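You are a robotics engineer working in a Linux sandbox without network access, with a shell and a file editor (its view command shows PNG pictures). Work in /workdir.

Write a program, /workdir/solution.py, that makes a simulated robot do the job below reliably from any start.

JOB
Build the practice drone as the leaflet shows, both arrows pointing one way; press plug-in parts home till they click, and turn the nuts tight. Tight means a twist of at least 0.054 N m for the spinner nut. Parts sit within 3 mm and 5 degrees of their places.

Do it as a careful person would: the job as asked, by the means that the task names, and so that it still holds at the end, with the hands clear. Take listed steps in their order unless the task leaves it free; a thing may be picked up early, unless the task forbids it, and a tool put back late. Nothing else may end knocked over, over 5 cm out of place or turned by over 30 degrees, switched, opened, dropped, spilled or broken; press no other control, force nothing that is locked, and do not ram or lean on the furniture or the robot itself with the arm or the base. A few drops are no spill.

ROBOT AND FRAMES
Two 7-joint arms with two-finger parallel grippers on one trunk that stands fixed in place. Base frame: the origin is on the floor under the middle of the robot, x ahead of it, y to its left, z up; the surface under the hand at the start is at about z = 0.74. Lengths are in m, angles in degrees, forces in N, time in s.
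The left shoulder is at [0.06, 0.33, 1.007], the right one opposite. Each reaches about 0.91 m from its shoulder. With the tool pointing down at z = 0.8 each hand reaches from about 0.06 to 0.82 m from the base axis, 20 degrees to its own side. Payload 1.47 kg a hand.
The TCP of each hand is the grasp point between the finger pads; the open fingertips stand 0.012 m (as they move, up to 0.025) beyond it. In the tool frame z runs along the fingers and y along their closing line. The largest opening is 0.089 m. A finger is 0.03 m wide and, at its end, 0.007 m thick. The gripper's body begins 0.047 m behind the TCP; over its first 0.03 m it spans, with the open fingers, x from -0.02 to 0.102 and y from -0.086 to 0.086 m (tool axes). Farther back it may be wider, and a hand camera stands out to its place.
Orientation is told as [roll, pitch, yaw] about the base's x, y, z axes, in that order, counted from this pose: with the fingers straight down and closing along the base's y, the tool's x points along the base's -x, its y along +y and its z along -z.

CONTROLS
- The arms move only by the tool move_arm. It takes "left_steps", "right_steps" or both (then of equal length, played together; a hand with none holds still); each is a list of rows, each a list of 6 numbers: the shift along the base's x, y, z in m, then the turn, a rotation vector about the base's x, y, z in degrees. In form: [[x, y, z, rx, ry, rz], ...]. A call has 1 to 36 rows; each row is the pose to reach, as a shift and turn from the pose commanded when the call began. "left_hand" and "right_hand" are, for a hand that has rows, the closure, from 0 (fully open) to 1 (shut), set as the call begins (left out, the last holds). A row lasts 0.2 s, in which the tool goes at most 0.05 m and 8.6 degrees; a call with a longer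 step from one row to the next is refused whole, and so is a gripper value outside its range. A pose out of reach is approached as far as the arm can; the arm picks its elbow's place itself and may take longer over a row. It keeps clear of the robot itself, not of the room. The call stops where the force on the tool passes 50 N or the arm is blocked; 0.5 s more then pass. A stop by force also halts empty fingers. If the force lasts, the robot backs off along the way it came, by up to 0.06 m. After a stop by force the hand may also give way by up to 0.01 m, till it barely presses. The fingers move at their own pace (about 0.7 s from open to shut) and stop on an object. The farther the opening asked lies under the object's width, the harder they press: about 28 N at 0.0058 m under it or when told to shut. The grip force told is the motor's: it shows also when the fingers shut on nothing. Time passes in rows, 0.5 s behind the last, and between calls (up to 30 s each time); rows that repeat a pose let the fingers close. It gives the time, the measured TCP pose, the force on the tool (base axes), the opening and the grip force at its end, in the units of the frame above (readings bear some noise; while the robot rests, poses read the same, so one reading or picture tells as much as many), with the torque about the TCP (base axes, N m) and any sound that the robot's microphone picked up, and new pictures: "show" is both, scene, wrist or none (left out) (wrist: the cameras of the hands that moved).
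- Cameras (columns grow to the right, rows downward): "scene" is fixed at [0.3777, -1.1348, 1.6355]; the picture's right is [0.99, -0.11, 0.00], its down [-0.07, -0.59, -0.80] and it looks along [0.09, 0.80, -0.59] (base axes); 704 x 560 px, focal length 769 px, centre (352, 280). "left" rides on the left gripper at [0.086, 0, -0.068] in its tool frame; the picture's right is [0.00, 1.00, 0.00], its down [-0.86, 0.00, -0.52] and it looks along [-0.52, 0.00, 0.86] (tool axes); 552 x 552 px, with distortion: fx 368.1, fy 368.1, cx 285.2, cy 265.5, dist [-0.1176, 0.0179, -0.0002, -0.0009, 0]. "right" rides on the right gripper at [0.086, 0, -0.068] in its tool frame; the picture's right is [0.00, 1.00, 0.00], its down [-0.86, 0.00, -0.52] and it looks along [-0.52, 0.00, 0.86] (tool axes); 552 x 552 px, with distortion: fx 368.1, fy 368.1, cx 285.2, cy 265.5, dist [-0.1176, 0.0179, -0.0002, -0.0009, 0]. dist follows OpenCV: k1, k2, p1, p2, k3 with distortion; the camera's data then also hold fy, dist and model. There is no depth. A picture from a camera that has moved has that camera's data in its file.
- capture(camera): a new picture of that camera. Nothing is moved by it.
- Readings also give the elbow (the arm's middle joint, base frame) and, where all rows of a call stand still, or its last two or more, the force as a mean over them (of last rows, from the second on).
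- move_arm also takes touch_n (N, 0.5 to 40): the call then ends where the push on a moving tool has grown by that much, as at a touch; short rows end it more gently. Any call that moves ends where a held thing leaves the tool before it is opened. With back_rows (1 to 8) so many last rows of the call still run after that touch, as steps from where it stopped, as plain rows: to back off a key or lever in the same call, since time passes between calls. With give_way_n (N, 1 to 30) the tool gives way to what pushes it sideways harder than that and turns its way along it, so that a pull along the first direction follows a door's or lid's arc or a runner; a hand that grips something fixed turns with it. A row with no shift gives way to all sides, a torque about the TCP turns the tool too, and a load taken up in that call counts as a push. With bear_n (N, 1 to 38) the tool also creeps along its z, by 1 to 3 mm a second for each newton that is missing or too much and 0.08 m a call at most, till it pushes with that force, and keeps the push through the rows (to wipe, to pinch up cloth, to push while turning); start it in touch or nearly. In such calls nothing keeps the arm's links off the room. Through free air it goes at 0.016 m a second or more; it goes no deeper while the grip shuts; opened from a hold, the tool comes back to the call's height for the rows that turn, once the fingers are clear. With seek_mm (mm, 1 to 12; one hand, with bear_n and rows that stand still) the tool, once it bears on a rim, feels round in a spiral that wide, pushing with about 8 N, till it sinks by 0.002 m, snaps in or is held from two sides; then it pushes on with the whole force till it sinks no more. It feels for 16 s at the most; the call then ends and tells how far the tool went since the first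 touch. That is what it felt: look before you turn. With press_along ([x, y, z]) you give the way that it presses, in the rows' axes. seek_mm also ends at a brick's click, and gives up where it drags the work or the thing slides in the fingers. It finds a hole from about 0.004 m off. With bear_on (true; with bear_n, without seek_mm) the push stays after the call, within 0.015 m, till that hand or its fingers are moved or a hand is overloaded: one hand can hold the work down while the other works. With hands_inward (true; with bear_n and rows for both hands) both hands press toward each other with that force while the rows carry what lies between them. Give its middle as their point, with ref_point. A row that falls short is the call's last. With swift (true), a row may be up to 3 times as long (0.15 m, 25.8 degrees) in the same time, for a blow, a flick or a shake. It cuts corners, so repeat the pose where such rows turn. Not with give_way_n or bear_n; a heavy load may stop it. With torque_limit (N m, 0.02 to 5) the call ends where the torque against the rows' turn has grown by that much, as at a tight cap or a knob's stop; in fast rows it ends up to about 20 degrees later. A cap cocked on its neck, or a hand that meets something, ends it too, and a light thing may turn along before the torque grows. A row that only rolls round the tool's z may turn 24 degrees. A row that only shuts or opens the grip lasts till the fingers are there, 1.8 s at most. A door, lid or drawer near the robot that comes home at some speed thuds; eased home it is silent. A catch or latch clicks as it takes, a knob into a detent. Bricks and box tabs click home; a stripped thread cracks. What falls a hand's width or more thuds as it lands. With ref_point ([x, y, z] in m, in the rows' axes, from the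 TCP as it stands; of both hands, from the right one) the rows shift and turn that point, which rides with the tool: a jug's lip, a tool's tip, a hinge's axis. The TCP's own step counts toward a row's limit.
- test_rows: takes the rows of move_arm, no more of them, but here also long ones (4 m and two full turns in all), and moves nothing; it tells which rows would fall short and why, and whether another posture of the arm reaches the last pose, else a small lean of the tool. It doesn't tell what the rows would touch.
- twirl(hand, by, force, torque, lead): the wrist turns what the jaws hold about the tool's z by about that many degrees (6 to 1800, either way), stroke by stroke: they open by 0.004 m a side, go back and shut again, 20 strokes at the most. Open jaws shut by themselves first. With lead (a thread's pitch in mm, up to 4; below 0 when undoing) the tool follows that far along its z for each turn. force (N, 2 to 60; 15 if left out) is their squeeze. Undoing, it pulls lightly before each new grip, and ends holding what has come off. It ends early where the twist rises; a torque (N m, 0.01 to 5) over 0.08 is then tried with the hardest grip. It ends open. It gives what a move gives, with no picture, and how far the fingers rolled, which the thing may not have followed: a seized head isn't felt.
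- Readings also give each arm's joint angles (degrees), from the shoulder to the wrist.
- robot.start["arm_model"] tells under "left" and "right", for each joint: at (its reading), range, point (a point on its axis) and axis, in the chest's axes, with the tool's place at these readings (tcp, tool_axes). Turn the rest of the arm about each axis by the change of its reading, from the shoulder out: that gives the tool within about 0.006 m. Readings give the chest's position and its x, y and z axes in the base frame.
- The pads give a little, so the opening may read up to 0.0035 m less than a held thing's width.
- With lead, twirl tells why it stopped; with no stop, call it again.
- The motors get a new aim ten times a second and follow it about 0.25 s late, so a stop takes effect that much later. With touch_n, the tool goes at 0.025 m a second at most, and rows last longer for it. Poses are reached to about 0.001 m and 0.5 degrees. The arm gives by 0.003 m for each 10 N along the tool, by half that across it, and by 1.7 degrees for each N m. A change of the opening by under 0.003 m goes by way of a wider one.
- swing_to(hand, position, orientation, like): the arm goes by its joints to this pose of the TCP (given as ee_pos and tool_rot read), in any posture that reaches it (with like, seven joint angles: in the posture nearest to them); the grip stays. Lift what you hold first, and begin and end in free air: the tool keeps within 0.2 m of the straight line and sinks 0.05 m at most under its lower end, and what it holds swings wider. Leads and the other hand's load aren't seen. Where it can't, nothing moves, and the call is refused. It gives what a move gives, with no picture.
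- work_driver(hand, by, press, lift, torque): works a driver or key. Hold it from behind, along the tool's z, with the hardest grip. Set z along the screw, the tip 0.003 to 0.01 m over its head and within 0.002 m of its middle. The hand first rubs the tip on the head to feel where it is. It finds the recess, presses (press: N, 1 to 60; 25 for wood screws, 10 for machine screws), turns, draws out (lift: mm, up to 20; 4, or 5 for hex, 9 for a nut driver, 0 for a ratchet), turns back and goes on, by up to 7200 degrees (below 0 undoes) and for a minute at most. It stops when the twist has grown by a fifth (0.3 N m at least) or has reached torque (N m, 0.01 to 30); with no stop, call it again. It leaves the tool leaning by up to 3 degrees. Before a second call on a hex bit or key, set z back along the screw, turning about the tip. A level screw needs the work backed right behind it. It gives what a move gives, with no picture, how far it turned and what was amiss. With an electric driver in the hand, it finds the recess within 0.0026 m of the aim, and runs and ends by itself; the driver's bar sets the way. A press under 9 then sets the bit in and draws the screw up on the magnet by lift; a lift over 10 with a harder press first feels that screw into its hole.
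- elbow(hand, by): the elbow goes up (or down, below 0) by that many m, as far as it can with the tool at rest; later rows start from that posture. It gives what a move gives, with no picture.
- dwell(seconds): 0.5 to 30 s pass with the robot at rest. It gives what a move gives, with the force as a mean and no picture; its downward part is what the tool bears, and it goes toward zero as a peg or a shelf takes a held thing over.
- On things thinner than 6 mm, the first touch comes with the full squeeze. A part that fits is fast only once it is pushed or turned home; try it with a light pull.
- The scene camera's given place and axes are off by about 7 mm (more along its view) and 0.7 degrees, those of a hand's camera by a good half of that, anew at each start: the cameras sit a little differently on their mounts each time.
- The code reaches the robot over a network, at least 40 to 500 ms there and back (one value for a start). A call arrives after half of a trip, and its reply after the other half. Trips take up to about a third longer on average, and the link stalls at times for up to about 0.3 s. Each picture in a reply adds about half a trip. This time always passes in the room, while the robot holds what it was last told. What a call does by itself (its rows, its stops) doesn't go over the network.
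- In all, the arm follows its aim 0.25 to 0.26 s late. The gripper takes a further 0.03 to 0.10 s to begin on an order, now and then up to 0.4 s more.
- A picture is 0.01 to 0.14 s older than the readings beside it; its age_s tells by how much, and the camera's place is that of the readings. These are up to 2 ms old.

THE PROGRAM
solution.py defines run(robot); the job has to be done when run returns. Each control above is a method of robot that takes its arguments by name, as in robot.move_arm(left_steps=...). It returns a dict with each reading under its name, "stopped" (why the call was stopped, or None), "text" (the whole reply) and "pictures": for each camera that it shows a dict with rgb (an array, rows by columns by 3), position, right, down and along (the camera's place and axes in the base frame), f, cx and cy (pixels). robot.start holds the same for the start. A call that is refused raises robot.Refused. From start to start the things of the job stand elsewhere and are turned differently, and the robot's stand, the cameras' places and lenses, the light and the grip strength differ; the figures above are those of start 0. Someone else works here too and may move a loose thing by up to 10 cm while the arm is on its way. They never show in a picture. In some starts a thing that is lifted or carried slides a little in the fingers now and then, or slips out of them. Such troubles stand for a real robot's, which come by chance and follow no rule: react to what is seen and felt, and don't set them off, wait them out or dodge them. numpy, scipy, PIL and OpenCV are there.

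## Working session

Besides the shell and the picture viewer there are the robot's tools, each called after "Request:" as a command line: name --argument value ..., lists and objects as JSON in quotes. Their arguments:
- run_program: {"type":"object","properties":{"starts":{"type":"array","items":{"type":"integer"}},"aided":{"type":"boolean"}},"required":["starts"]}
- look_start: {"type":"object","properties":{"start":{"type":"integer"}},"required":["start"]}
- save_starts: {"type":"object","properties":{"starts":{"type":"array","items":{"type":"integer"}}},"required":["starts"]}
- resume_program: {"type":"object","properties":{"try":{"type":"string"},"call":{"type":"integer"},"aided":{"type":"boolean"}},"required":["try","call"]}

Start 0 reads:
time_s: 0.0
left_ee_pos: [0.4542, 0.3264, 1.0183]
left_tool_rot: [0.0, 0.0, 0.0]
left_contact_force: [-0.1, 0.4, 0.6]
left_torque: [-0.02, -0.04, 0.0]
left_grip_width: 0.0888
left_gripper_force: 0.2
left_joint angles: [-56.4, -25.8, 48.0, 124.3, 19.7, 74.5, 163.2]
left_elbow: [0.0387, 0.2274, 1.2851]
right_ee_pos: [0.4454, -0.1256, 1.0343]
right_tool_rot: [0.0, 0.0, 0.0]
right_contact_force: [0.2, -0.2, -0.5]
right_torque: [0.02, 0.0, -0.01]
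right_grip_width: 0.0887
right_gripper_force: 0.0
right_joint angles: [45.9, -8.6, -16.8, 114.8, -2.6, 73.5, -149.9]
right_elbow: [0.073, -0.3354, 1.3023]
chest position: [0.0001, 0.0, 1.0071]
chest axes: [[1.0, 0.0, 0.0], [0.0, 1.0, 0.0], [0.0, 0.0, 1.0]]
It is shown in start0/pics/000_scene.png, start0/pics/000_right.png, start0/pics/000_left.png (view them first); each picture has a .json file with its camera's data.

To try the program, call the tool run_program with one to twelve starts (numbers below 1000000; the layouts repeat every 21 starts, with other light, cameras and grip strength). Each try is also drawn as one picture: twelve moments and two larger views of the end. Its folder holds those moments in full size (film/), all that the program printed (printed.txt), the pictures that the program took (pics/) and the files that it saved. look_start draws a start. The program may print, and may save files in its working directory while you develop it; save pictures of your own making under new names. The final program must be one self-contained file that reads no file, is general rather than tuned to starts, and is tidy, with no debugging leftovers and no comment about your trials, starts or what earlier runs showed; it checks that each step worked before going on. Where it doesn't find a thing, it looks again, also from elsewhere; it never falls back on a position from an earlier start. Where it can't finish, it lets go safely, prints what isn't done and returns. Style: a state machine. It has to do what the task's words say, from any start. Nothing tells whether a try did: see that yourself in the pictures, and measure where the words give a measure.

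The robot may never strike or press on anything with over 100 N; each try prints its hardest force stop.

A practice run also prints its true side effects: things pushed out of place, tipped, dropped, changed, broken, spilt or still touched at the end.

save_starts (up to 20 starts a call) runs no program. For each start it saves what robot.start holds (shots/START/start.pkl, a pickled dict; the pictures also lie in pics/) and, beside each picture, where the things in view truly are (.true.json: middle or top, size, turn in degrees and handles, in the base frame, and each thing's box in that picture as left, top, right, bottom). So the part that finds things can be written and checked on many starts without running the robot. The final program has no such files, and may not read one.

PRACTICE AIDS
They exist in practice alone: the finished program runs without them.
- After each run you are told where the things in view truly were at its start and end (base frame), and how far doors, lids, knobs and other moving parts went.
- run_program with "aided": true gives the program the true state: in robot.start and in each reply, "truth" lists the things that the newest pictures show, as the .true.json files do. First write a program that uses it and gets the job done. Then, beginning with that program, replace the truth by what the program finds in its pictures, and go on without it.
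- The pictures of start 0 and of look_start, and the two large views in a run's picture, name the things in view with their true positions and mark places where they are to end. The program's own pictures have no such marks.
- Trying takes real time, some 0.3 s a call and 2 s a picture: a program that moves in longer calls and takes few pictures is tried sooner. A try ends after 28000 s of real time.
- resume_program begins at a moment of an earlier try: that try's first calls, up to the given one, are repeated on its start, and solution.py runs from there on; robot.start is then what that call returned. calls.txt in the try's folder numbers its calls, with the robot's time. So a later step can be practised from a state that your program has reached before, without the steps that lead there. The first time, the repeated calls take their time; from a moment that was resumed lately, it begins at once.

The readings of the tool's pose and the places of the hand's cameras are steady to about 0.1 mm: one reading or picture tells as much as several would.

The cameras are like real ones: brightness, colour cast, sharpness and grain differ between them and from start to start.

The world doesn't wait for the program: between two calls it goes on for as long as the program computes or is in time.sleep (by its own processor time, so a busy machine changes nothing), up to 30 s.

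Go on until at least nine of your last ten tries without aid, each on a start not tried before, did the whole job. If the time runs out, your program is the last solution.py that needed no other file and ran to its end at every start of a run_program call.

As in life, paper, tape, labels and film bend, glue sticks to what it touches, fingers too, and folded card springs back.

```bash
cd /workdir; ls -laR . | head -50; cat start0/pics/*.json; nproc; free -g; python3 -c "import cv2, scipy, numpy; print(cv2.__version__, scipy.__version__, numpy.__version__)"; pip list 2>/dev/null
```

```text
.:
total 16
drwxr-xr-x  4 agent agent 4096 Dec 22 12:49 .
drwxr-xr-x 22 root  root  4096 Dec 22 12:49 ..
drwxr-xr-x  2 agent agent 4096 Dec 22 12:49 pics
drwxr-xr-x  3 agent agent 4096 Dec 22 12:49 start0

./pics:
total 8
drwxr-xr-x 2 agent agent 4096 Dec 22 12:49 .
drwxr-xr-x 4 agent agent 4096 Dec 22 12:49 ..

./start0:
total 12
drwxr-xr-x 3 agent agent 4096 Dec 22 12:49 .
drwxr-xr-x 4 agent agent 4096 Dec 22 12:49 ..
drwxr-xr-x 2 agent agent 4096 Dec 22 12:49 pics

./start0/pics:
total 1292
drwxr-xr-x 2 agent agent   4096 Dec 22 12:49 .
drwxr-xr-x 3 agent agent   4096 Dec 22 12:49 ..
-rw-r--r-- 1 agent agent    274 Jan  1  1970 000_left.json
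-rw-r--r-- 1 agent agent 360723 Jan  1  1970 000_left.png
-rw-r--r-- 1 agent agent    277 Jan  1  1970 000_right.json
-rw-r--r-- 1 agent agent 386399 Jan  1  1970 000_right.png
-rw-r--r-- 1 agent agent    199 Jan  1  1970 000_scene.json
-rw-r--r-- 1 agent agent 544958 Jan  1  1970 000_scene.png
{"position": [0.3672, 0.3262, 1.0865], "right": [0.0005, 1.0, -0.0008], "down": [0.8555, -0.0, 0.5177], "along": [0.5177, -0.0009, -0.8555], "f": 368.1, "cx": 285.2, "cy": 265.5, "fy": 368.1, "dist": [-0.1176, 0.0179, -0.0002, -0.0009, 0], "model": "radial", "age_s": 0.045}{"position": [0.3593, -0.1259, 1.102], "right": [0.0007, 1.0, -0.0008], "down": [0.8556, -0.0001, 0.5177], "along": [0.5177, -0.0011, -0.8556], "f": 368.1, "cx": 285.2, "cy": 265.5, "fy": 368.1, "dist": [-0.1176, 0.0179, -0.0002, -0.0009, 0], "model": "radial", "age_s": 0.024}{"position": [0.3777, -1.1348, 1.6355], "right": [0.9937, -0.1118, 0.0], "down": [-0.0665, -0.5905, -0.8043], "along": [0.0899, 0.7992, -0.5943], "f": 769.3, "cx": 352.0, "cy": 280.0, "age_s": 0.025}2
               total        used        free      shared  buff/cache   available
Mem:               3           0           3           0           0           3
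Swap:              0           0           0
4.12.0 1.16.1 2.3.5
```

View /workdir/start0/pics/000_scene.png

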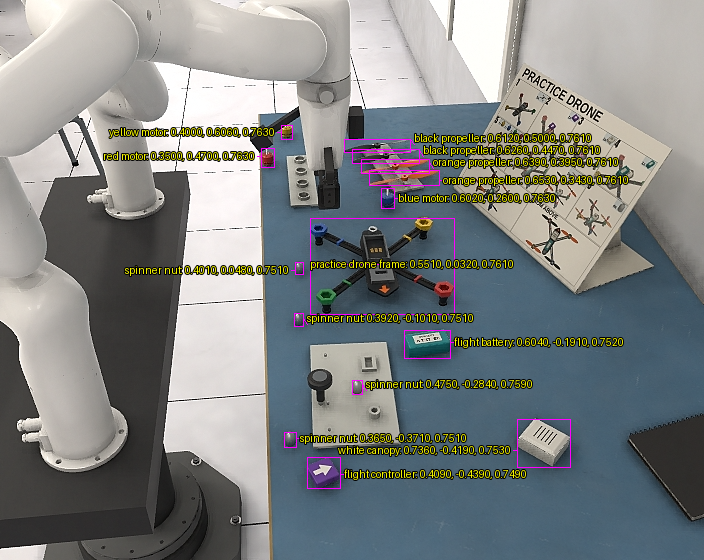

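View /workdir/start0/pics/000_right.png

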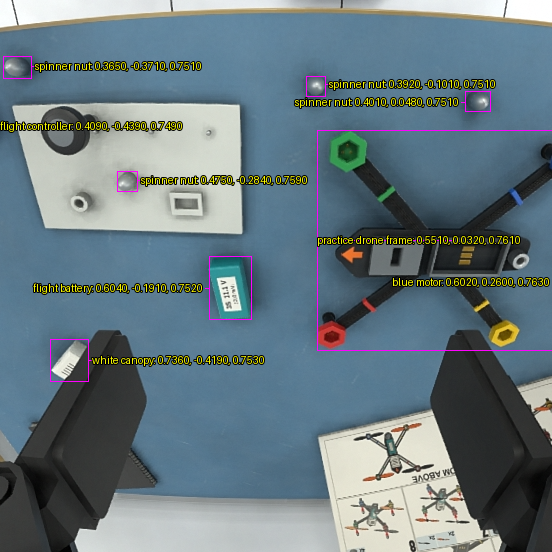

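View /workdir/start0/pics/000_left.png

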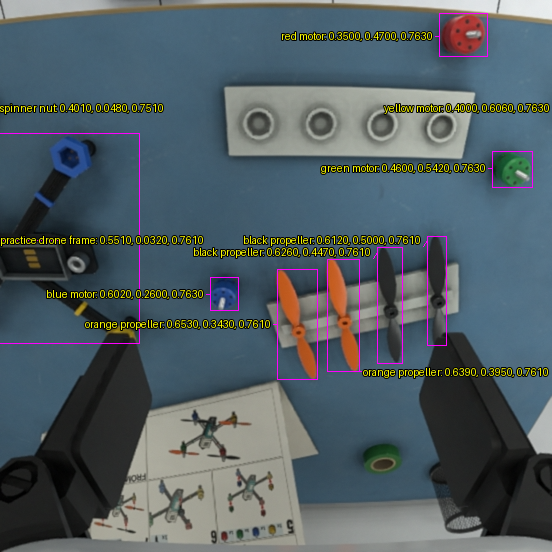

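Request:
save_starts --starts '[0,1,2,3,4,5,6,7,8,9,10,11,12,13,14,15,16,17,18,19]'

```text
shots/0: start.pkl, pics/000_scene.true.json, pics/000_right.true.json, pics/000_left.true.json
shots/1: start.pkl, pics/000_scene.true.json, pics/000_right.true.json, pics/000_left.true.json
shots/2: start.pkl, pics/000_scene.true.json, pics/000_right.true.json, pics/000_left.true.json
shots/3: start.pkl, pics/000_scene.true.json, pics/000_right.true.json, pics/000_left.true.json
shots/4: start.pkl, pics/000_scene.true.json, pics/000_right.true.json, pics/000_left.true.json
shots/5: start.pkl, pics/000_scene.true.json, pics/000_right.true.json, pics/000_left.true.json
shots/6: start.pkl, pics/000_scene.true.json, pics/000_right.true.json, pics/000_left.true.json
shots/7: start.pkl, pics/000_scene.true.json, pics/000_right.true.json, pics/000_left.true.json
shots/8: start.pkl, pics/000_scene.true.json, pics/000_right.true.json, pics/000_left.true.json
shots/9: start.pkl, pics/000_scene.true.json, pics/000_right.true.json, pics/000_left.true.json
shots/10: start.pkl, pics/000_scene.true.json, pics/000_right.true.json, pics/000_left.true.json
shots/11: start.pkl, pics/000_scene.true.json, pics/000_right.true.json, pics/000_left.true.json
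shots/12: start.pkl, pics/000_scene.true.json, pics/000_right.true.json, pics/000_left.true.json
shots/13: start.pkl, pics/000_scene.true.json, pics/000_right.true.json, pics/000_left.true.json
shots/14: start.pkl, pics/000_scene.true.json, pics/000_right.true.json, pics/000_left.true.json
shots/15: start.pkl, pics/000_scene.true.json, pics/000_right.true.json, pics/000_left.true.json
shots/16: start.pkl, pics/000_scene.true.json, pics/000_right.true.json, pics/000_left.true.json
shots/17: start.pkl, pics/000_scene.true.json, pics/000_right.true.json, pics/000_left.true.json
shots/18: start.pkl, pics/000_scene.true.json, pics/000_right.true.json, pics/000_left.true.json
shots/19: start.pkl, pics/000_scene.true.json, pics/000_right.true.json, pics/000_left.true.json
```

Request:
save_starts --starts '[20]'

```text
shots/20: start.pkl, pics/000_scene.true.json, pics/000_right.true.json, pics/000_left.true.json
```

```bash
cd /workdir; ls shots/0 shots/0/pics; cat shots/0/pics/000_scene.true.json; echo; cat shots/0/pics/000_left.true.json; echo; python3 -c "
import pickle
s=pickle.load(open('shots/0/start.pkl','rb'))
for k,v in s.items():
    if k=='pictures':
        for c,p in v.items(): print(c,{a:(b if a!='rgb' else b.shape) for a,b in p.items()})
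    else: print(k,repr(v))
"
```

```text
shots/0:
pics
start.pkl

shots/0/pics:
000_left.json
000_left.png
000_left.true.json
000_right.json
000_right.png
000_right.true.json
000_scene.json
000_scene.png
000_scene.true.json
{"time_s": 0.0, "things": [{"name": "practice drone frame", "centre": [0.551, 0.032, 0.761], "size": [0.248, 0.243, 0.042], "yaw": 179.0, "tilt": 0, "foot_top_z": [0.74, 0.782], "box": [310, 218, 454, 314]}, {"name": "black propeller", "centre": [0.612, 0.5, 0.761], "size": [0.17, 0.018, 0.009], "yaw": 15.0, "tilt": 0, "foot_top_z": [0.756, 0.765], "box": [344, 139, 410, 152]}, {"name": "orange propeller", "centre": [0.639, 0.395, 0.761], "size": [0.17, 0.018, 0.009], "yaw": 15.0, "tilt": 0, "foot_top_z": [0.756, 0.765], "box": [361, 159, 429, 173]}, {"name": "black propeller", "centre": [0.626, 0.447, 0.761], "size": [0.17, 0.018, 0.009], "yaw": 15.0, "tilt": 0, "foot_top_z": [0.756, 0.765], "box": [352, 149, 419, 163]}, {"name": "orange propeller", "centre": [0.653, 0.343, 0.761], "size": [0.17, 0.018, 0.009], "yaw": 15.0, "tilt": 0, "foot_top_z": [0.756, 0.765], "box": [369, 170, 439, 185]}, {"name": "red motor", "centre": [0.35, 0.47, 0.763], "size": [0.028, 0.028, 0.046], "yaw": -163.0, "tilt": 0, "foot_top_z": [0.74, 0.786], "box": [261, 148, 274, 167]}, {"name": "green motor", "centre": [0.46, 0.542, 0.763], "size": [0.028, 0.028, 0.046], "yaw": -59.0, "tilt": 0, "foot_top_z": [0.74, 0.786]}, {"name": "blue motor", "centre": [0.602, 0.26, 0.763], "size": [0.028, 0.028, 0.046], "yaw": -10.0, "tilt": 0, "foot_top_z": [0.74, 0.786], "box": [381, 188, 394, 208]}, {"name": "yellow motor", "centre": [0.4, 0.606, 0.763], "size": [0.028, 0.028, 0.046], "yaw": -96.0, "tilt": 0, "foot_top_z": [0.74, 0.786], "box": [281, 125, 292, 139]}, {"name": "spinner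 nut", "centre": [0.392, -0.101, 0.751], "size": [0.016, 0.016, 0.022], "yaw": 153.0, "tilt": 0, "foot_top_z": [0.74, 0.762], "box": [294, 313, 303, 326]}, {"name": "spinner nut", "centre": [0.401, 0.048, 0.751], "size": [0.016, 0.016, 0.022], "yaw": -93.0, "tilt": 0, "foot_top_z": [0.74, 0.762], "box": [295, 262, 303, 274]}, {"name": "spinner nut", "centre": [0.365, -0.371, 0.751], "size": [0.016, 0.016, 0.022], "yaw": -77.0, "tilt": 0, "foot_top_z": [0.74, 0.762], "box": [284, 432, 296, 447]}, {"name": "spinner nut", "centre": [0.475, -0.284, 0.759], "size": [0.016, 0.016, 0.022], "yaw": 132.0, "tilt": 0, "foot_top_z": [0.748, 0.77], "box": [352, 380, 362, 394]}, {"name": "flight controller", "centre": [0.409, -0.439, 0.749], "size": [0.036, 0.036, 0.017], "yaw": -69.0, "tilt": 0, "foot_top_z": [0.74, 0.757], "box": [307, 457, 340, 488]}, {"name": "white canopy", "centre": [0.736, -0.419, 0.753], "size": [0.048, 0.058, 0.026], "yaw": -136.0, "tilt": 0, "foot_top_z": [0.74, 0.765], "box": [517, 419, 570, 467]}, {"name": "flight battery", "centre": [0.604, -0.191, 0.752], "size": [0.035, 0.072, 0.024], "yaw": 95.0, "tilt": 0, "foot_top_z": [0.74, 0.764], "box": [404, 330, 450, 358]}]}
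{"time_s": 0.0, "things": [{"name": "practice drone frame", "centre": [0.551, 0.032, 0.761], "size": [0.248, 0.243, 0.042], "yaw": 179.0, "tilt": 0, "foot_top_z": [0.74, 0.782], "box": [-23, 133, 139, 343]}, {"name": "black propeller", "centre": [0.612, 0.5, 0.761], "size": [0.17, 0.018, 0.009], "yaw": 15.0, "tilt": 0, "foot_top_z": [0.756, 0.765], "box": [427, 236, 446, 345]}, {"name": "orange propeller", "centre": [0.639, 0.395, 0.761], "size": [0.17, 0.018, 0.009], "yaw": 15.0, "tilt": 0, "foot_top_z": [0.756, 0.765], "box": [327, 259, 359, 371]}, {"name": "black propeller", "centre": [0.626, 0.447, 0.761], "size": [0.17, 0.018, 0.009], "yaw": 15.0, "tilt": 0, "foot_top_z": [0.756, 0.765], "box": [377, 247, 402, 363]}, {"name": "orange propeller", "centre": [0.653, 0.343, 0.761], "size": [0.17, 0.018, 0.009], "yaw": 15.0, "tilt": 0, "foot_top_z": [0.756, 0.765], "box": [277, 269, 317, 379]}, {"name": "red motor", "centre": [0.35, 0.47, 0.763], "size": [0.028, 0.028, 0.046], "yaw": -163.0, "tilt": 0, "foot_top_z": [0.74, 0.786], "box": [439, 13, 487, 56]}, {"name": "green motor", "centre": [0.46, 0.542, 0.763], "size": [0.028, 0.028, 0.046], "yaw": -59.0, "tilt": 0, "foot_top_z": [0.74, 0.786], "box": [492, 151, 532, 187]}, {"name": "blue motor", "centre": [0.602, 0.26, 0.763], "size": [0.028, 0.028, 0.046], "yaw": -10.0, "tilt": 0, "foot_top_z": [0.74, 0.786], "box": [210, 277, 238, 310]}, {"name": "yellow motor", "centre": [0.4, 0.606, 0.763], "size": [0.028, 0.028, 0.046], "yaw": -96.0, "tilt": 0, "foot_top_z": [0.74, 0.786], "box": [568, 90, 587, 125]}, {"name": "spinner nut", "centre": [0.392, -0.101, 0.751], "size": [0.016, 0.016, 0.022], "yaw": 153.0, "tilt": 0, "foot_top_z": [0.74, 0.762]}, {"name": "spinner nut", "centre": [0.401, 0.048, 0.751], "size": [0.016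, 0.016, 0.022], "yaw": -93.0, "tilt": 0, "foot_top_z": [0.74, 0.762], "box": [-18, 96, -2, 116]}, {"name": "spinner nut", "centre": [0.365, -0.371, 0.751], "size": [0.016, 0.016, 0.022], "yaw": -77.0, "tilt": 0, "foot_top_z": [0.74, 0.762]}, {"name": "spinner nut", "centre": [0.475, -0.284, 0.759], "size": [0.016, 0.016, 0.022], "yaw": 132.0, "tilt": 0, "foot_top_z": [0.748, 0.77]}, {"name": "flight controller", "centre": [0.409, -0.439, 0.749], "size": [0.036, 0.036, 0.017], "yaw": -69.0, "tilt": 0, "foot_top_z": [0.74, 0.757]}, {"name": "white canopy", "centre": [0.736, -0.419, 0.753], "size": [0.048, 0.058, 0.026], "yaw": -136.0, "tilt": 0, "foot_top_z": [0.74, 0.765]}, {"name": "flight battery", "centre": [0.604, -0.191, 0.752], "size": [0.035, 0.072, 0.024], "yaw": 95.0, "tilt": 0, "foot_top_z": [0.74, 0.764]}]}
stopped None
text 'time_s: 0.0\nleft_ee_pos: [0.4542, 0.3264, 1.0183]\nleft_tool_rot: [0.0, 0.0, 0.0]\nleft_contact_force: [-0.1, 0.4, 0.6]\nleft_torque: [-0.02, -0.04, 0.0]\nleft_grip_width: 0.0888\nleft_gripper_force: 0.2\nleft_joint angles: [-56.4, -25.8, 48.0, 124.3, 19.7, 74.5, 163.2]\nleft_elbow: [0.0387, 0.2274, 1.2851]\nright_ee_pos: [0.4454, -0.1256, 1.0343]\nright_tool_rot: [0.0, 0.0, 0.0]\nright_contact_force: [0.2, -0.2, -0.5]\nright_torque: [0.02, 0.0, -0.01]\nright_grip_width: 0.0887\nright_gripper_force: 0.0\nright_joint angles: [45.9, -8.6, -16.8, 114.8, -2.6, 73.5, -149.9]\nright_elbow: [0.073, -0.3354, 1.3023]\nchest position: [0.0001, 0.0, 1.0071]\nchest axes: [[1.0, 0.0, 0.0], [0.0, 1.0, 0.0], [0.0, 0.0, 1.0]]'
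time_s 0.0
left_ee_pos [0.4542, 0.3264, 1.0183]
left_tool_rot [0.0, 0.0, 0.0]
left_contact_force [-0.1, 0.4, 0.6]
left_torque [-0.02, -0.04, 0.0]
left_grip_width 0.0888
left_gripper_force 0.2
left_joint angles [-56.4, -25.8, 48.0, 124.3, 19.7, 74.5, 163.2]
left_elbow [0.0387, 0.2274, 1.2851]
right_ee_pos [0.4454, -0.1256, 1.0343]
right_tool_rot [0.0, 0.0, 0.0]
right_contact_force [0.2, -0.2, -0.5]
right_torque [0.02, 0.0, -0.01]
right_grip_width 0.0887
right_gripper_force 0.0
right_joint angles [45.9, -8.6, -16.8, 114.8, -2.6, 73.5, -149.9]
right_elbow [0.073, -0.3354, 1.3023]
chest position [0.0001, 0.0, 1.0071]
chest axes [[1.0, 0.0, 0.0], [0.0, 1.0, 0.0], [0.0, 0.0, 1.0]]
scene {'position': array([ 0.3777, -1.1348,  1.6355]), 'right': array([ 0.9937, -0.1118,  0.    ]), 'down': array([-0.0665, -0.5905, -0.8043]), 'along': array([ 0.0899,  0.7992, -0.5943]), 'f': 769.3, 'cx': 352.0, 'cy': 280.0, 'age_s': 0.025, 'rgb': (560, 704, 3)}
right {'position': array([ 0.3593, -0.1259,  1.102 ]), 'right': array([ 7.e-04,  1.e+00, -8.e-04]), 'down': array([ 8.556e-01, -1.000e-04,  5.177e-01]), 'along': array([ 0.5177, -0.0011, -0.8556]), 'f': 368.1, 'cx': 285.2, 'cy': 265.5, 'fy': 368.1, 'dist': array([-0.1176,  0.0179, -0.0002, -0.0009,  0.    ]), 'model': 'radial', 'age_s': 0.024, 'rgb': (552, 552, 3)}
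left {'position': array([0.3672, 0.3262, 1.0865]), 'right': array([ 5.e-04,  1.e+00, -8.e-04]), 'down': array([ 0.8555, -0.    ,  0.5177]), 'along': array([ 0.5177, -0.0009, -0.8555]), 'f': 368.1, 'cx': 285.2, 'cy': 265.5, 'fy': 368.1, 'dist': array([-0.1176,  0.0179, -0.0002, -0.0009,  0.    ]), 'model': 'radial', 'age_s': 0.045, 'rgb': (552, 552, 3)}
arm_model {'left': {'at': [-56.38, -25.84, 48.04, 124.32, 19.65, 74.53, 163.2], 'range': [[-175.0, 175.0], [-116.0, 118.0], [-175.0, 175.0], [-3.0, 181.0], [-175.0, 175.0], [-95.0, 178.0], [-175.0, 175.0]], 'point': [[0.06, 0.33, 0.0], [0.06, 0.33, 0.0], [-0.0107, 0.2237, 0.2637], [0.0393, 0.2283, 0.279], [0.3815, 0.3044, 0.258], [0.3815, 0.3044, 0.258], [0.4542, 0.3264, 0.161]], 'axis': [[0.0, 0.0, -1.0], [-0.8327, 0.5537, 0.0], [0.2413, 0.363, -0.9], [-0.1863, 0.9275, 0.3241], [-0.9227, -0.2785, 0.2667], [-0.289, 0.9573, 0.0], [0.0, 0.0, 1.0]], 'slides': [False, False, False, False, False, False, False], 'tcp': [0.4542, 0.3264, 0.0112], 'tool_axes': [[-1.0, 0.0, 0.0], [0.0, 1.0, 0.0], [0.0, 0.0, -1.0]]}, 'right': {'at': [45.95, -8.64, -16.76, 114.83, -2.59, 73.46, -149.89], 'range': [[-175.0, 175.0], [-116.0, 118.0], [-175.0, 175.0], [-3.0, 181.0], [-175.0, 175.0], [-95.0, 178.0], [-175.0, 175.0]], 'point': [[0.06, -0.33, 0.0], [0.06, -0.33, 0.0], [0.0294, -0.3616, 0.2897], [0.0748, -0.3364, 0.2972], [0.3797, -0.1637, 0.274], [0.3797, -0.1637, 0.274], [0.4454, -0.1256, 0.177]], 'axis': [[0.0, 0.0, 1.0], [-0.7187, 0.6953, 0.0], [-0.1045, -0.108, 0.9886], [-0.49, 0.8706, 0.0433], [0.8293, 0.4809, -0.2846], [-0.5016, 0.8651, 0.0], [0.0001, 0.0001, -1.0]], 'slides': [False, False, False, False, False, False, False], 'tcp': [0.4454, -0.1256, 0.0272], 'tool_axes': [[-1.0, 0.0, -0.0001], [0.0, 1.0, 0.0001], [0.0001, 0.0001, -1.0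]]}}
```

```bash
cd /workdir; mkdir -p dev tmp; cat > dev/mont.py <<'E'
import sys,cv2,numpy as np
def mont(ims,cols,out,scale=1):
    ims=[cv2.imread(i) if isinstance(i,str) else i for i in ims]
    if scale!=1: ims=[cv2.resize(i,None,fx=scale,fy=scale,interpolation=cv2.INTER_AREA if scale<1 else cv2.INTER_CUBIC) for i in ims]
    h=max(i.shape[0] for i in ims);w=max(i.shape[1] for i in ims)
    rows=(len(ims)+cols-1)//cols
    M=np.zeros((rows*h,cols*w,3),np.uint8)
    for k,i in enumerate(ims):
        if i.ndim==2: i=cv2.cvtColor(i,cv2.COLOR_GRAY2BGR)
        M[k//cols*h:k//cols*h+i.shape[0],k%cols*w:k%cols*w+i.shape[1]]=i
    cv2.imwrite(out,M)
if __name__=='__main__':
    mont(sys.argv[4:],int(sys.argv[2]),sys.argv[1],float(sys.argv[3]))
E
python3 dev/mont.py tmp/a.png 3 0.9 shots/{1,2,3,4,5,6}/pics/000_scene.png
python3 dev/mont.py tmp/b.png 3 0.9 shots/{7,8,9,10,11,12}/pics/000_scene.png
python3 dev/mont.py tmp/c.png 3 0.9 shots/{13,14,15,16,17,18,19,20,0}/pics/000_scene.png
python3 - <<'E'
import json
for s in range(21):
    t=json.load(open(f'shots/{s}/pics/000_scene.true.json'))['things']
    print('start',s,len(t))
    print('  '+'; '.join(f"{x['name'].replace('propeller','prop').replace('practice drone ','').replace('spinner ','').replace('flight ','')} {x['centre'][0]:.2f},{x['centre'][1]:.2f},{x['foot_top_z'][0]:.3f} y{x['yaw']:.0f}"+(f" T{x['tilt']}" if x['tilt'] else '') for x in t))
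E
```

```text
start 0 16
  frame 0.55,0.03,0.740 y179; black prop 0.61,0.50,0.756 y15; orange prop 0.64,0.40,0.756 y15; black prop 0.63,0.45,0.756 y15; orange prop 0.65,0.34,0.756 y15; red motor 0.35,0.47,0.740 y-163; green motor 0.46,0.54,0.740 y-59; blue motor 0.60,0.26,0.740 y-10; yellow motor 0.40,0.61,0.740 y-96; nut 0.39,-0.10,0.740 y153; nut 0.40,0.05,0.740 y-93; nut 0.36,-0.37,0.740 y-77; nut 0.47,-0.28,0.748 y132; controller 0.41,-0.44,0.740 y-69; white canopy 0.74,-0.42,0.740 y-136; battery 0.60,-0.19,0.740 y95
start 1 16
  frame 0.61,0.17,0.740 y-128; black prop 0.57,0.58,0.756 y18; orange prop 0.61,0.48,0.756 y18; black prop 0.59,0.53,0.756 y18; orange prop 0.63,0.42,0.756 y18; red motor 0.53,0.65,0.740 y70; green motor 0.37,0.51,0.740 y-134; blue motor 0.41,0.29,0.740 y-143; yellow motor 0.47,0.38,0.740 y-74; nut 0.67,-0.14,0.740 y-83; nut 0.37,-0.20,0.748 y108; nut 0.72,-0.36,0.740 y74; nut 0.57,-0.32,0.740 y-26; controller 0.40,0.02,0.740 y-35; white canopy 0.62,-0.25,0.740 y11; battery 0.59,-0.11,0.740 y-151
start 2 16
  frame 0.71,0.10,0.740 y-84; black prop 0.81,0.54,0.756 y-24; orange prop 0.77,0.44,0.756 y-24; black prop 0.79,0.49,0.756 y-24; orange prop 0.74,0.40,0.756 y-24; red motor 0.77,0.29,0.740 y67; green motor 0.49,0.21,0.740 y-175; blue motor 0.49,0.28,0.740 y38; yellow motor 0.61,0.57,0.740 y-42; nut 0.63,-0.09,0.740 y-153; nut 0.74,-0.22,0.740 y-67; nut 0.56,-0.07,0.740 y129; nut 0.74,-0.12,0.740 y-121; controller 0.50,0.04,0.740 y-61; white canopy 0.53,-0.41,0.740 y-6; battery 0.69,-0.40,0.740 y113
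start 3 16
  frame 0.67,-0.02,0.740 y-98; black prop 0.72,0.33,0.756 y-27; orange prop 0.67,0.23,0.756 y-27; black prop 0.70,0.28,0.756 y-27; orange prop 0.65,0.18,0.756 y-27; red motor 0.41,0.25,0.740 y-31; green motor 0.55,0.29,0.740 y86; blue motor 0.43,0.40,0.740 y-55; yellow motor 0.71,0.49,0.740 y134; nut 0.71,-0.19,0.740 y43; nut 0.45,-0.15,0.740 y-4; nut 0.40,-0.29,0.740 y53; nut 0.44,-0.53,0.740 y104; controller 0.67,-0.37,0.740 y-54; white canopy 0.61,-0.22,0.740 y-106; battery 0.75,-0.25,0.740 y-97
start 4 16
  frame 0.63,0.04,0.740 y84; black prop 0.70,0.46,0.756 y0; orange prop 0.70,0.35,0.756 y0; black prop 0.70,0.41,0.756 y0; orange prop 0.70,0.30,0.756 y0; red motor 0.40,0.09,0.740 y-168; green motor 0.65,0.59,0.740 y76; blue motor 0.40,0.21,0.740 y115; yellow motor 0.58,0.21,0.740 y-145; nut 0.36,-0.26,0.740 y167; nut 0.44,-0.13,0.740 y-98; nut 0.58,-0.15,0.740 y170; nut 0.70,-0.33,0.740 y-62; controller 0.44,-0.25,0.748 y-150; white canopy 0.66,-0.15,0.740 y100; battery 0.70,-0.23,0.740 y66
start 5 16
  frame 0.60,0.15,0.740 y-171; black prop 0.63,0.50,0.756 y2; orange prop 0.63,0.39,0.756 y2; black prop 0.63,0.44,0.756 y2; orange prop 0.63,0.34,0.756 y2; red motor 0.53,0.57,0.740 y-11; green motor 0.55,0.63,0.740 y-123; blue motor 0.41,0.18,0.740 y-8; yellow motor 0.51,0.45,0.740 y180; nut 0.65,-0.29,0.740 y110; nut 0.42,-0.02,0.740 y-16; nut 0.42,-0.36,0.740 y-21; nut 0.48,-0.19,0.748 y163; controller 0.39,0.06,0.740 y-103; white canopy 0.66,-0.12,0.740 y135; battery 0.60,-0.35,0.740 y-123
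start 6 16
  frame 0.53,-0.03,0.740 y-6; black prop 0.57,0.39,0.756 y7; orange prop 0.58,0.28,0.756 y7; black prop 0.57,0.34,0.756 y7; orange prop 0.59,0.23,0.756 y7; red motor 0.38,0.25,0.740 y-7; green motor 0.40,0.14,0.740 y28; blue motor 0.44,0.45,0.740 y174; yellow motor 0.66,0.13,0.740 y4; nut 0.63,-0.43,0.740 y-53; nut 0.58,-0.22,0.740 y-119; nut 0.79,-0.37,0.740 y111; nut 0.43,-0.20,0.740 y-118; controller 0.37,-0.30,0.740 y106; white canopy 0.60,-0.56,0.740 y14; battery 0.70,-0.11,0.740 y2
start 7 16
  frame 0.62,0.09,0.740 y-91; black prop 0.71,0.47,0.756 y-5; orange prop 0.70,0.37,0.756 y-5; black prop 0.71,0.42,0.756 y-5; orange prop 0.70,0.31,0.756 y-5; red motor 0.46,0.12,0.740 y-166; green motor 0.56,0.26,0.740 y-31; blue motor 0.56,0.35,0.740 y52; yellow motor 0.43,0.58,0.740 y-162; nut 0.62,-0.26,0.740 y165; nut 0.45,0.02,0.740 y121; nut 0.52,-0.25,0.748 y136; nut 0.51,-0.07,0.740 y106; controller 0.56,-0.22,0.748 y-77; white canopy 0.77,-0.29,0.740 y35; battery 0.77,-0.11,0.740 y-127
start 8 16
  frame 0.56,0.10,0.740 y-82; black prop 0.66,0.46,0.756 y7; orange prop 0.68,0.35,0.756 y7; black prop 0.67,0.41,0.756 y7; orange prop 0.68,0.30,0.756 y7; red motor 0.39,0.10,0.740 y21; green motor 0.72,0.55,0.740 y20; blue motor 0.45,0.39,0.748 y-124; yellow motor 0.38,0.16,0.740 y143; nut 0.52,-0.13,0.740 y74; nut 0.62,-0.26,0.740 y25; nut 0.44,-0.28,0.748 y61; nut 0.50,-0.07,0.740 y-130; controller 0.48,-0.48,0.740 y151; white canopy 0.72,-0.19,0.740 y-160; battery 0.79,-0.09,0.740 y-149
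start 9 16
  frame 0.66,0.10,0.740 y-90; black prop 0.71,0.49,0.756 y-10; orange prop 0.69,0.38,0.756 y-10; black prop 0.70,0.43,0.756 y-10; orange prop 0.68,0.33,0.756 y-10; red motor 0.49,0.22,0.748 y174; green motor 0.61,0.61,0.740 y173; blue motor 0.54,0.55,0.740 y86; yellow motor 0.60,0.26,0.740 y67; nut 0.75,-0.07,0.740 y84; nut 0.67,-0.38,0.740 y-159; nut 0.69,-0.19,0.740 y87; nut 0.59,-0.08,0.740 y112; controller 0.81,-0.19,0.740 y-19; white canopy 0.77,-0.27,0.740 y9; battery 0.74,-0.37,0.740 y-33
start 10 16
  frame 0.58,0.19,0.740 y76; black prop 0.65,0.55,0.756 y-16; orange prop 0.62,0.44,0.756 y-16; black prop 0.64,0.49,0.756 y-16; orange prop 0.61,0.39,0.756 y-16; red motor 0.35,0.49,0.738 y-87 T90; blue motor 0.50,0.65,0.740 y67; yellow motor 0.38,0.55,0.747 y-161 T3; nut 0.57,-0.28,0.740 y-12; nut 0.36,-0.17,0.740 y154; nut 0.64,-0.08,0.740 y-91; nut 0.60,-0.15,0.740 y-131; controller 0.50,-0.02,0.740 y72; white canopy 0.58,-0.05,0.740 y96; battery 0.72,-0.01,0.740 y99; antenna mast 0.38,0.12,0.740 y113
start 11 16
  frame 0.71,0.10,0.740 y130; black prop 0.70,0.51,0.756 y17; orange prop 0.73,0.40,0.756 y17; black prop 0.72,0.46,0.756 y17; orange prop 0.75,0.35,0.756 y17; red motor 0.60,0.37,0.740 y38; green motor 0.58,0.59,0.740 y97; blue motor 0.51,0.09,0.740 y-82; yellow motor 0.46,0.37,0.740 y150; nut 0.56,-0.37,0.740 y46; nut 0.50,-0.38,0.740 y23; nut 0.50,0.02,0.740 y9; nut 0.46,-0.05,0.740 y-108; controller 0.51,-0.22,0.748 y-139; white canopy 0.68,-0.24,0.740 y-136; battery 0.76,-0.14,0.740 y-179
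start 12 16
  frame 0.54,0.00,0.740 y-85; black prop 0.60,0.41,0.756 y-1; orange prop 0.60,0.31,0.756 y-1; black prop 0.60,0.36,0.756 y-1; orange prop 0.60,0.25,0.756 y-1; red motor 0.51,0.51,0.740 y95; green motor 0.45,0.17,0.740 y-2; blue motor 0.60,0.18,0.740 y-107; yellow motor 0.76,0.39,0.740 y-2; nut 0.36,-0.46,0.740 y-135; nut 0.36,-0.30,0.740 y101; nut 0.35,-0.07,0.740 y-79; nut 0.53,-0.18,0.740 y24; controller 0.35,-0.24,0.740 y-63; white canopy 0.65,-0.47,0.740 y156; battery 0.66,-0.19,0.740 y93
start 13 16
  frame 0.54,0.01,0.740 y-147; black prop 0.75,0.42,0.756 y-24; orange prop 0.70,0.32,0.756 y-24; black prop 0.72,0.37,0.756 y-24; orange prop 0.68,0.28,0.756 y-24; red motor 0.54,0.23,0.740 y-173; green motor 0.54,0.31,0.740 y-124; blue motor 0.42,0.38,0.740 y18; yellow motor 0.54,0.55,0.740 y85; nut 0.81,-0.20,0.740 y99; nut 0.71,-0.35,0.740 y-7; nut 0.59,-0.46,0.740 y141; nut 0.53,-0.47,0.740 y-171; controller 0.77,-0.14,0.740 y-56; white canopy 0.61,-0.32,0.740 y151; battery 0.71,-0.23,0.740 y-87
start 14 16
  frame 0.49,0.01,0.740 y90; black prop 0.61,0.40,0.756 y10; orange prop 0.63,0.29,0.756 y10; black prop 0.62,0.35,0.756 y10; orange prop 0.64,0.24,0.756 y10; red motor 0.50,0.34,0.740 y-172; green motor 0.43,0.18,0.740 y-56; blue motor 0.53,0.18,0.740 y-77; yellow motor 0.62,0.49,0.740 y11; nut 0.41,-0.17,0.740 y-156; nut 0.55,-0.48,0.737 y120 T90; nut 0.68,-0.09,0.740 y70; nut 0.63,-0.42,0.740 y-20; controller 0.48,-0.15,0.740 y136; white canopy 0.65,-0.30,0.740 y-177; battery 0.79,-0.30,0.740 y-118
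start 15 16
  frame 0.64,0.04,0.740 y16; black prop 0.68,0.43,0.756 y31; orange prop 0.73,0.34,0.756 y31; black prop 0.71,0.38,0.756 y31; orange prop 0.76,0.29,0.756 y31; red motor 0.41,0.46,0.740 y-34; green motor 0.57,0.27,0.740 y124; blue motor 0.43,0.09,0.740 y53; yellow motor 0.59,0.60,0.740 y114; nut 0.59,-0.43,0.740 y5; nut 0.42,0.04,0.740 y-21; nut 0.54,-0.43,0.740 y124; nut 0.41,-0.13,0.740 y-34; controller 0.47,-0.20,0.748 y146; white canopy 0.84,-0.25,0.740 y-153; battery 0.71,-0.26,0.740 y-49
start 16 16
  frame 0.56,0.09,0.740 y68; black prop 0.67,0.49,0.756 y-23; orange prop 0.62,0.39,0.756 y-23; black prop 0.65,0.44,0.756 y-23; orange prop 0.60,0.34,0.756 y-23; red motor 0.48,0.35,0.740 y14; green motor 0.34,0.17,0.740 y53; blue motor 0.37,0.37,0.740 y141; yellow motor 0.49,0.42,0.740 y-141; nut 0.37,0.05,0.740 y-142; nut 0.60,-0.11,0.740 y-21; nut 0.46,-0.14,0.740 y-178; nut 0.65,-0.15,0.740 y68; controller 0.58,-0.17,0.740 y159; white canopy 0.50,-0.48,0.740 y-69; battery 0.67,-0.34,0.740 y-179
start 17 16
  frame 0.65,-0.02,0.740 y176; black prop 0.62,0.34,0.756 y12; orange prop 0.64,0.24,0.756 y12; black prop 0.63,0.29,0.756 y12; orange prop 0.65,0.19,0.756 y12; red motor 0.43,0.43,0.740 y61; green motor 0.61,0.44,0.740 y36; blue motor 0.47,0.27,0.747 y-145 T4; yellow motor 0.48,-0.01,0.740 y154; nut 0.56,-0.34,0.748 y-59; nut 0.48,-0.13,0.740 y18; nut 0.46,-0.17,0.740 y-59; nut 0.51,-0.57,0.740 y141; controller 0.60,-0.39,0.738 y138 T9; white canopy 0.75,-0.49,0.740 y94; battery 0.74,-0.37,0.740 y146
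start 18 16
  frame 0.63,0.14,0.740 y89; black prop 0.70,0.47,0.756 y22; orange prop 0.74,0.37,0.756 y22; black prop 0.72,0.42,0.756 y22; orange prop 0.76,0.32,0.756 y22; red motor 0.50,0.47,0.740 y-147; green motor 0.42,0.55,0.740 y38; blue motor 0.45,0.16,0.740 y152; yellow motor 0.51,0.31,0.740 y41; nut 0.62,-0.34,0.740 y-30; nut 0.44,-0.29,0.748 y-88; nut 0.54,-0.12,0.740 y148; nut 0.51,-0.04,0.740 y135; controller 0.52,-0.41,0.740 y-146; white canopy 0.69,-0.32,0.740 y59; battery 0.41,-0.46,0.740 y152
start 19 16
  frame 0.53,-0.07,0.740 y-43; black prop 0.58,0.33,0.756 y-9; orange prop 0.57,0.22,0.756 y-9; black prop 0.57,0.28,0.756 y-9; orange prop 0.56,0.17,0.756 y-9; red motor 0.47,0.48,0.740 y-120; green motor 0.64,0.47,0.740 y117; blue motor 0.38,0.14,0.740 y-159; yellow motor 0.76,0.10,0.740 y-3; nut 0.46,-0.54,0.740 y-161; nut 0.35,-0.34,0.740 y92; nut 0.51,-0.38,0.748 y-60; nut 0.44,-0.39,0.748 y-162; controller 0.43,-0.34,0.748 y32; white canopy 0.54,-0.59,0.740 y-110; battery 0.70,-0.33,0.740 y159
start 20 16
  frame 0.65,0.10,0.740 y-175; black prop 0.78,0.45,0.756 y-25; orange prop 0.73,0.35,0.756 y-25; black prop 0.76,0.40,0.756 y-25; orange prop 0.71,0.31,0.756 y-25; red motor 0.57,0.61,0.740 y124; green motor 0.40,0.52,0.740 y177; blue motor 0.46,0.24,0.740 y-63; yellow motor 0.56,0.34,0.740 y-3; nut 0.45,0.00,0.740 y171; nut 0.48,0.09,0.740 y-17; nut 0.66,-0.05,0.740 y43; nut 0.49,-0.04,0.740 y35; controller 0.71,-0.06,0.740 y171; white canopy 0.80,-0.24,0.740 y-125; battery 0.66,-0.15,0.740 y79
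```

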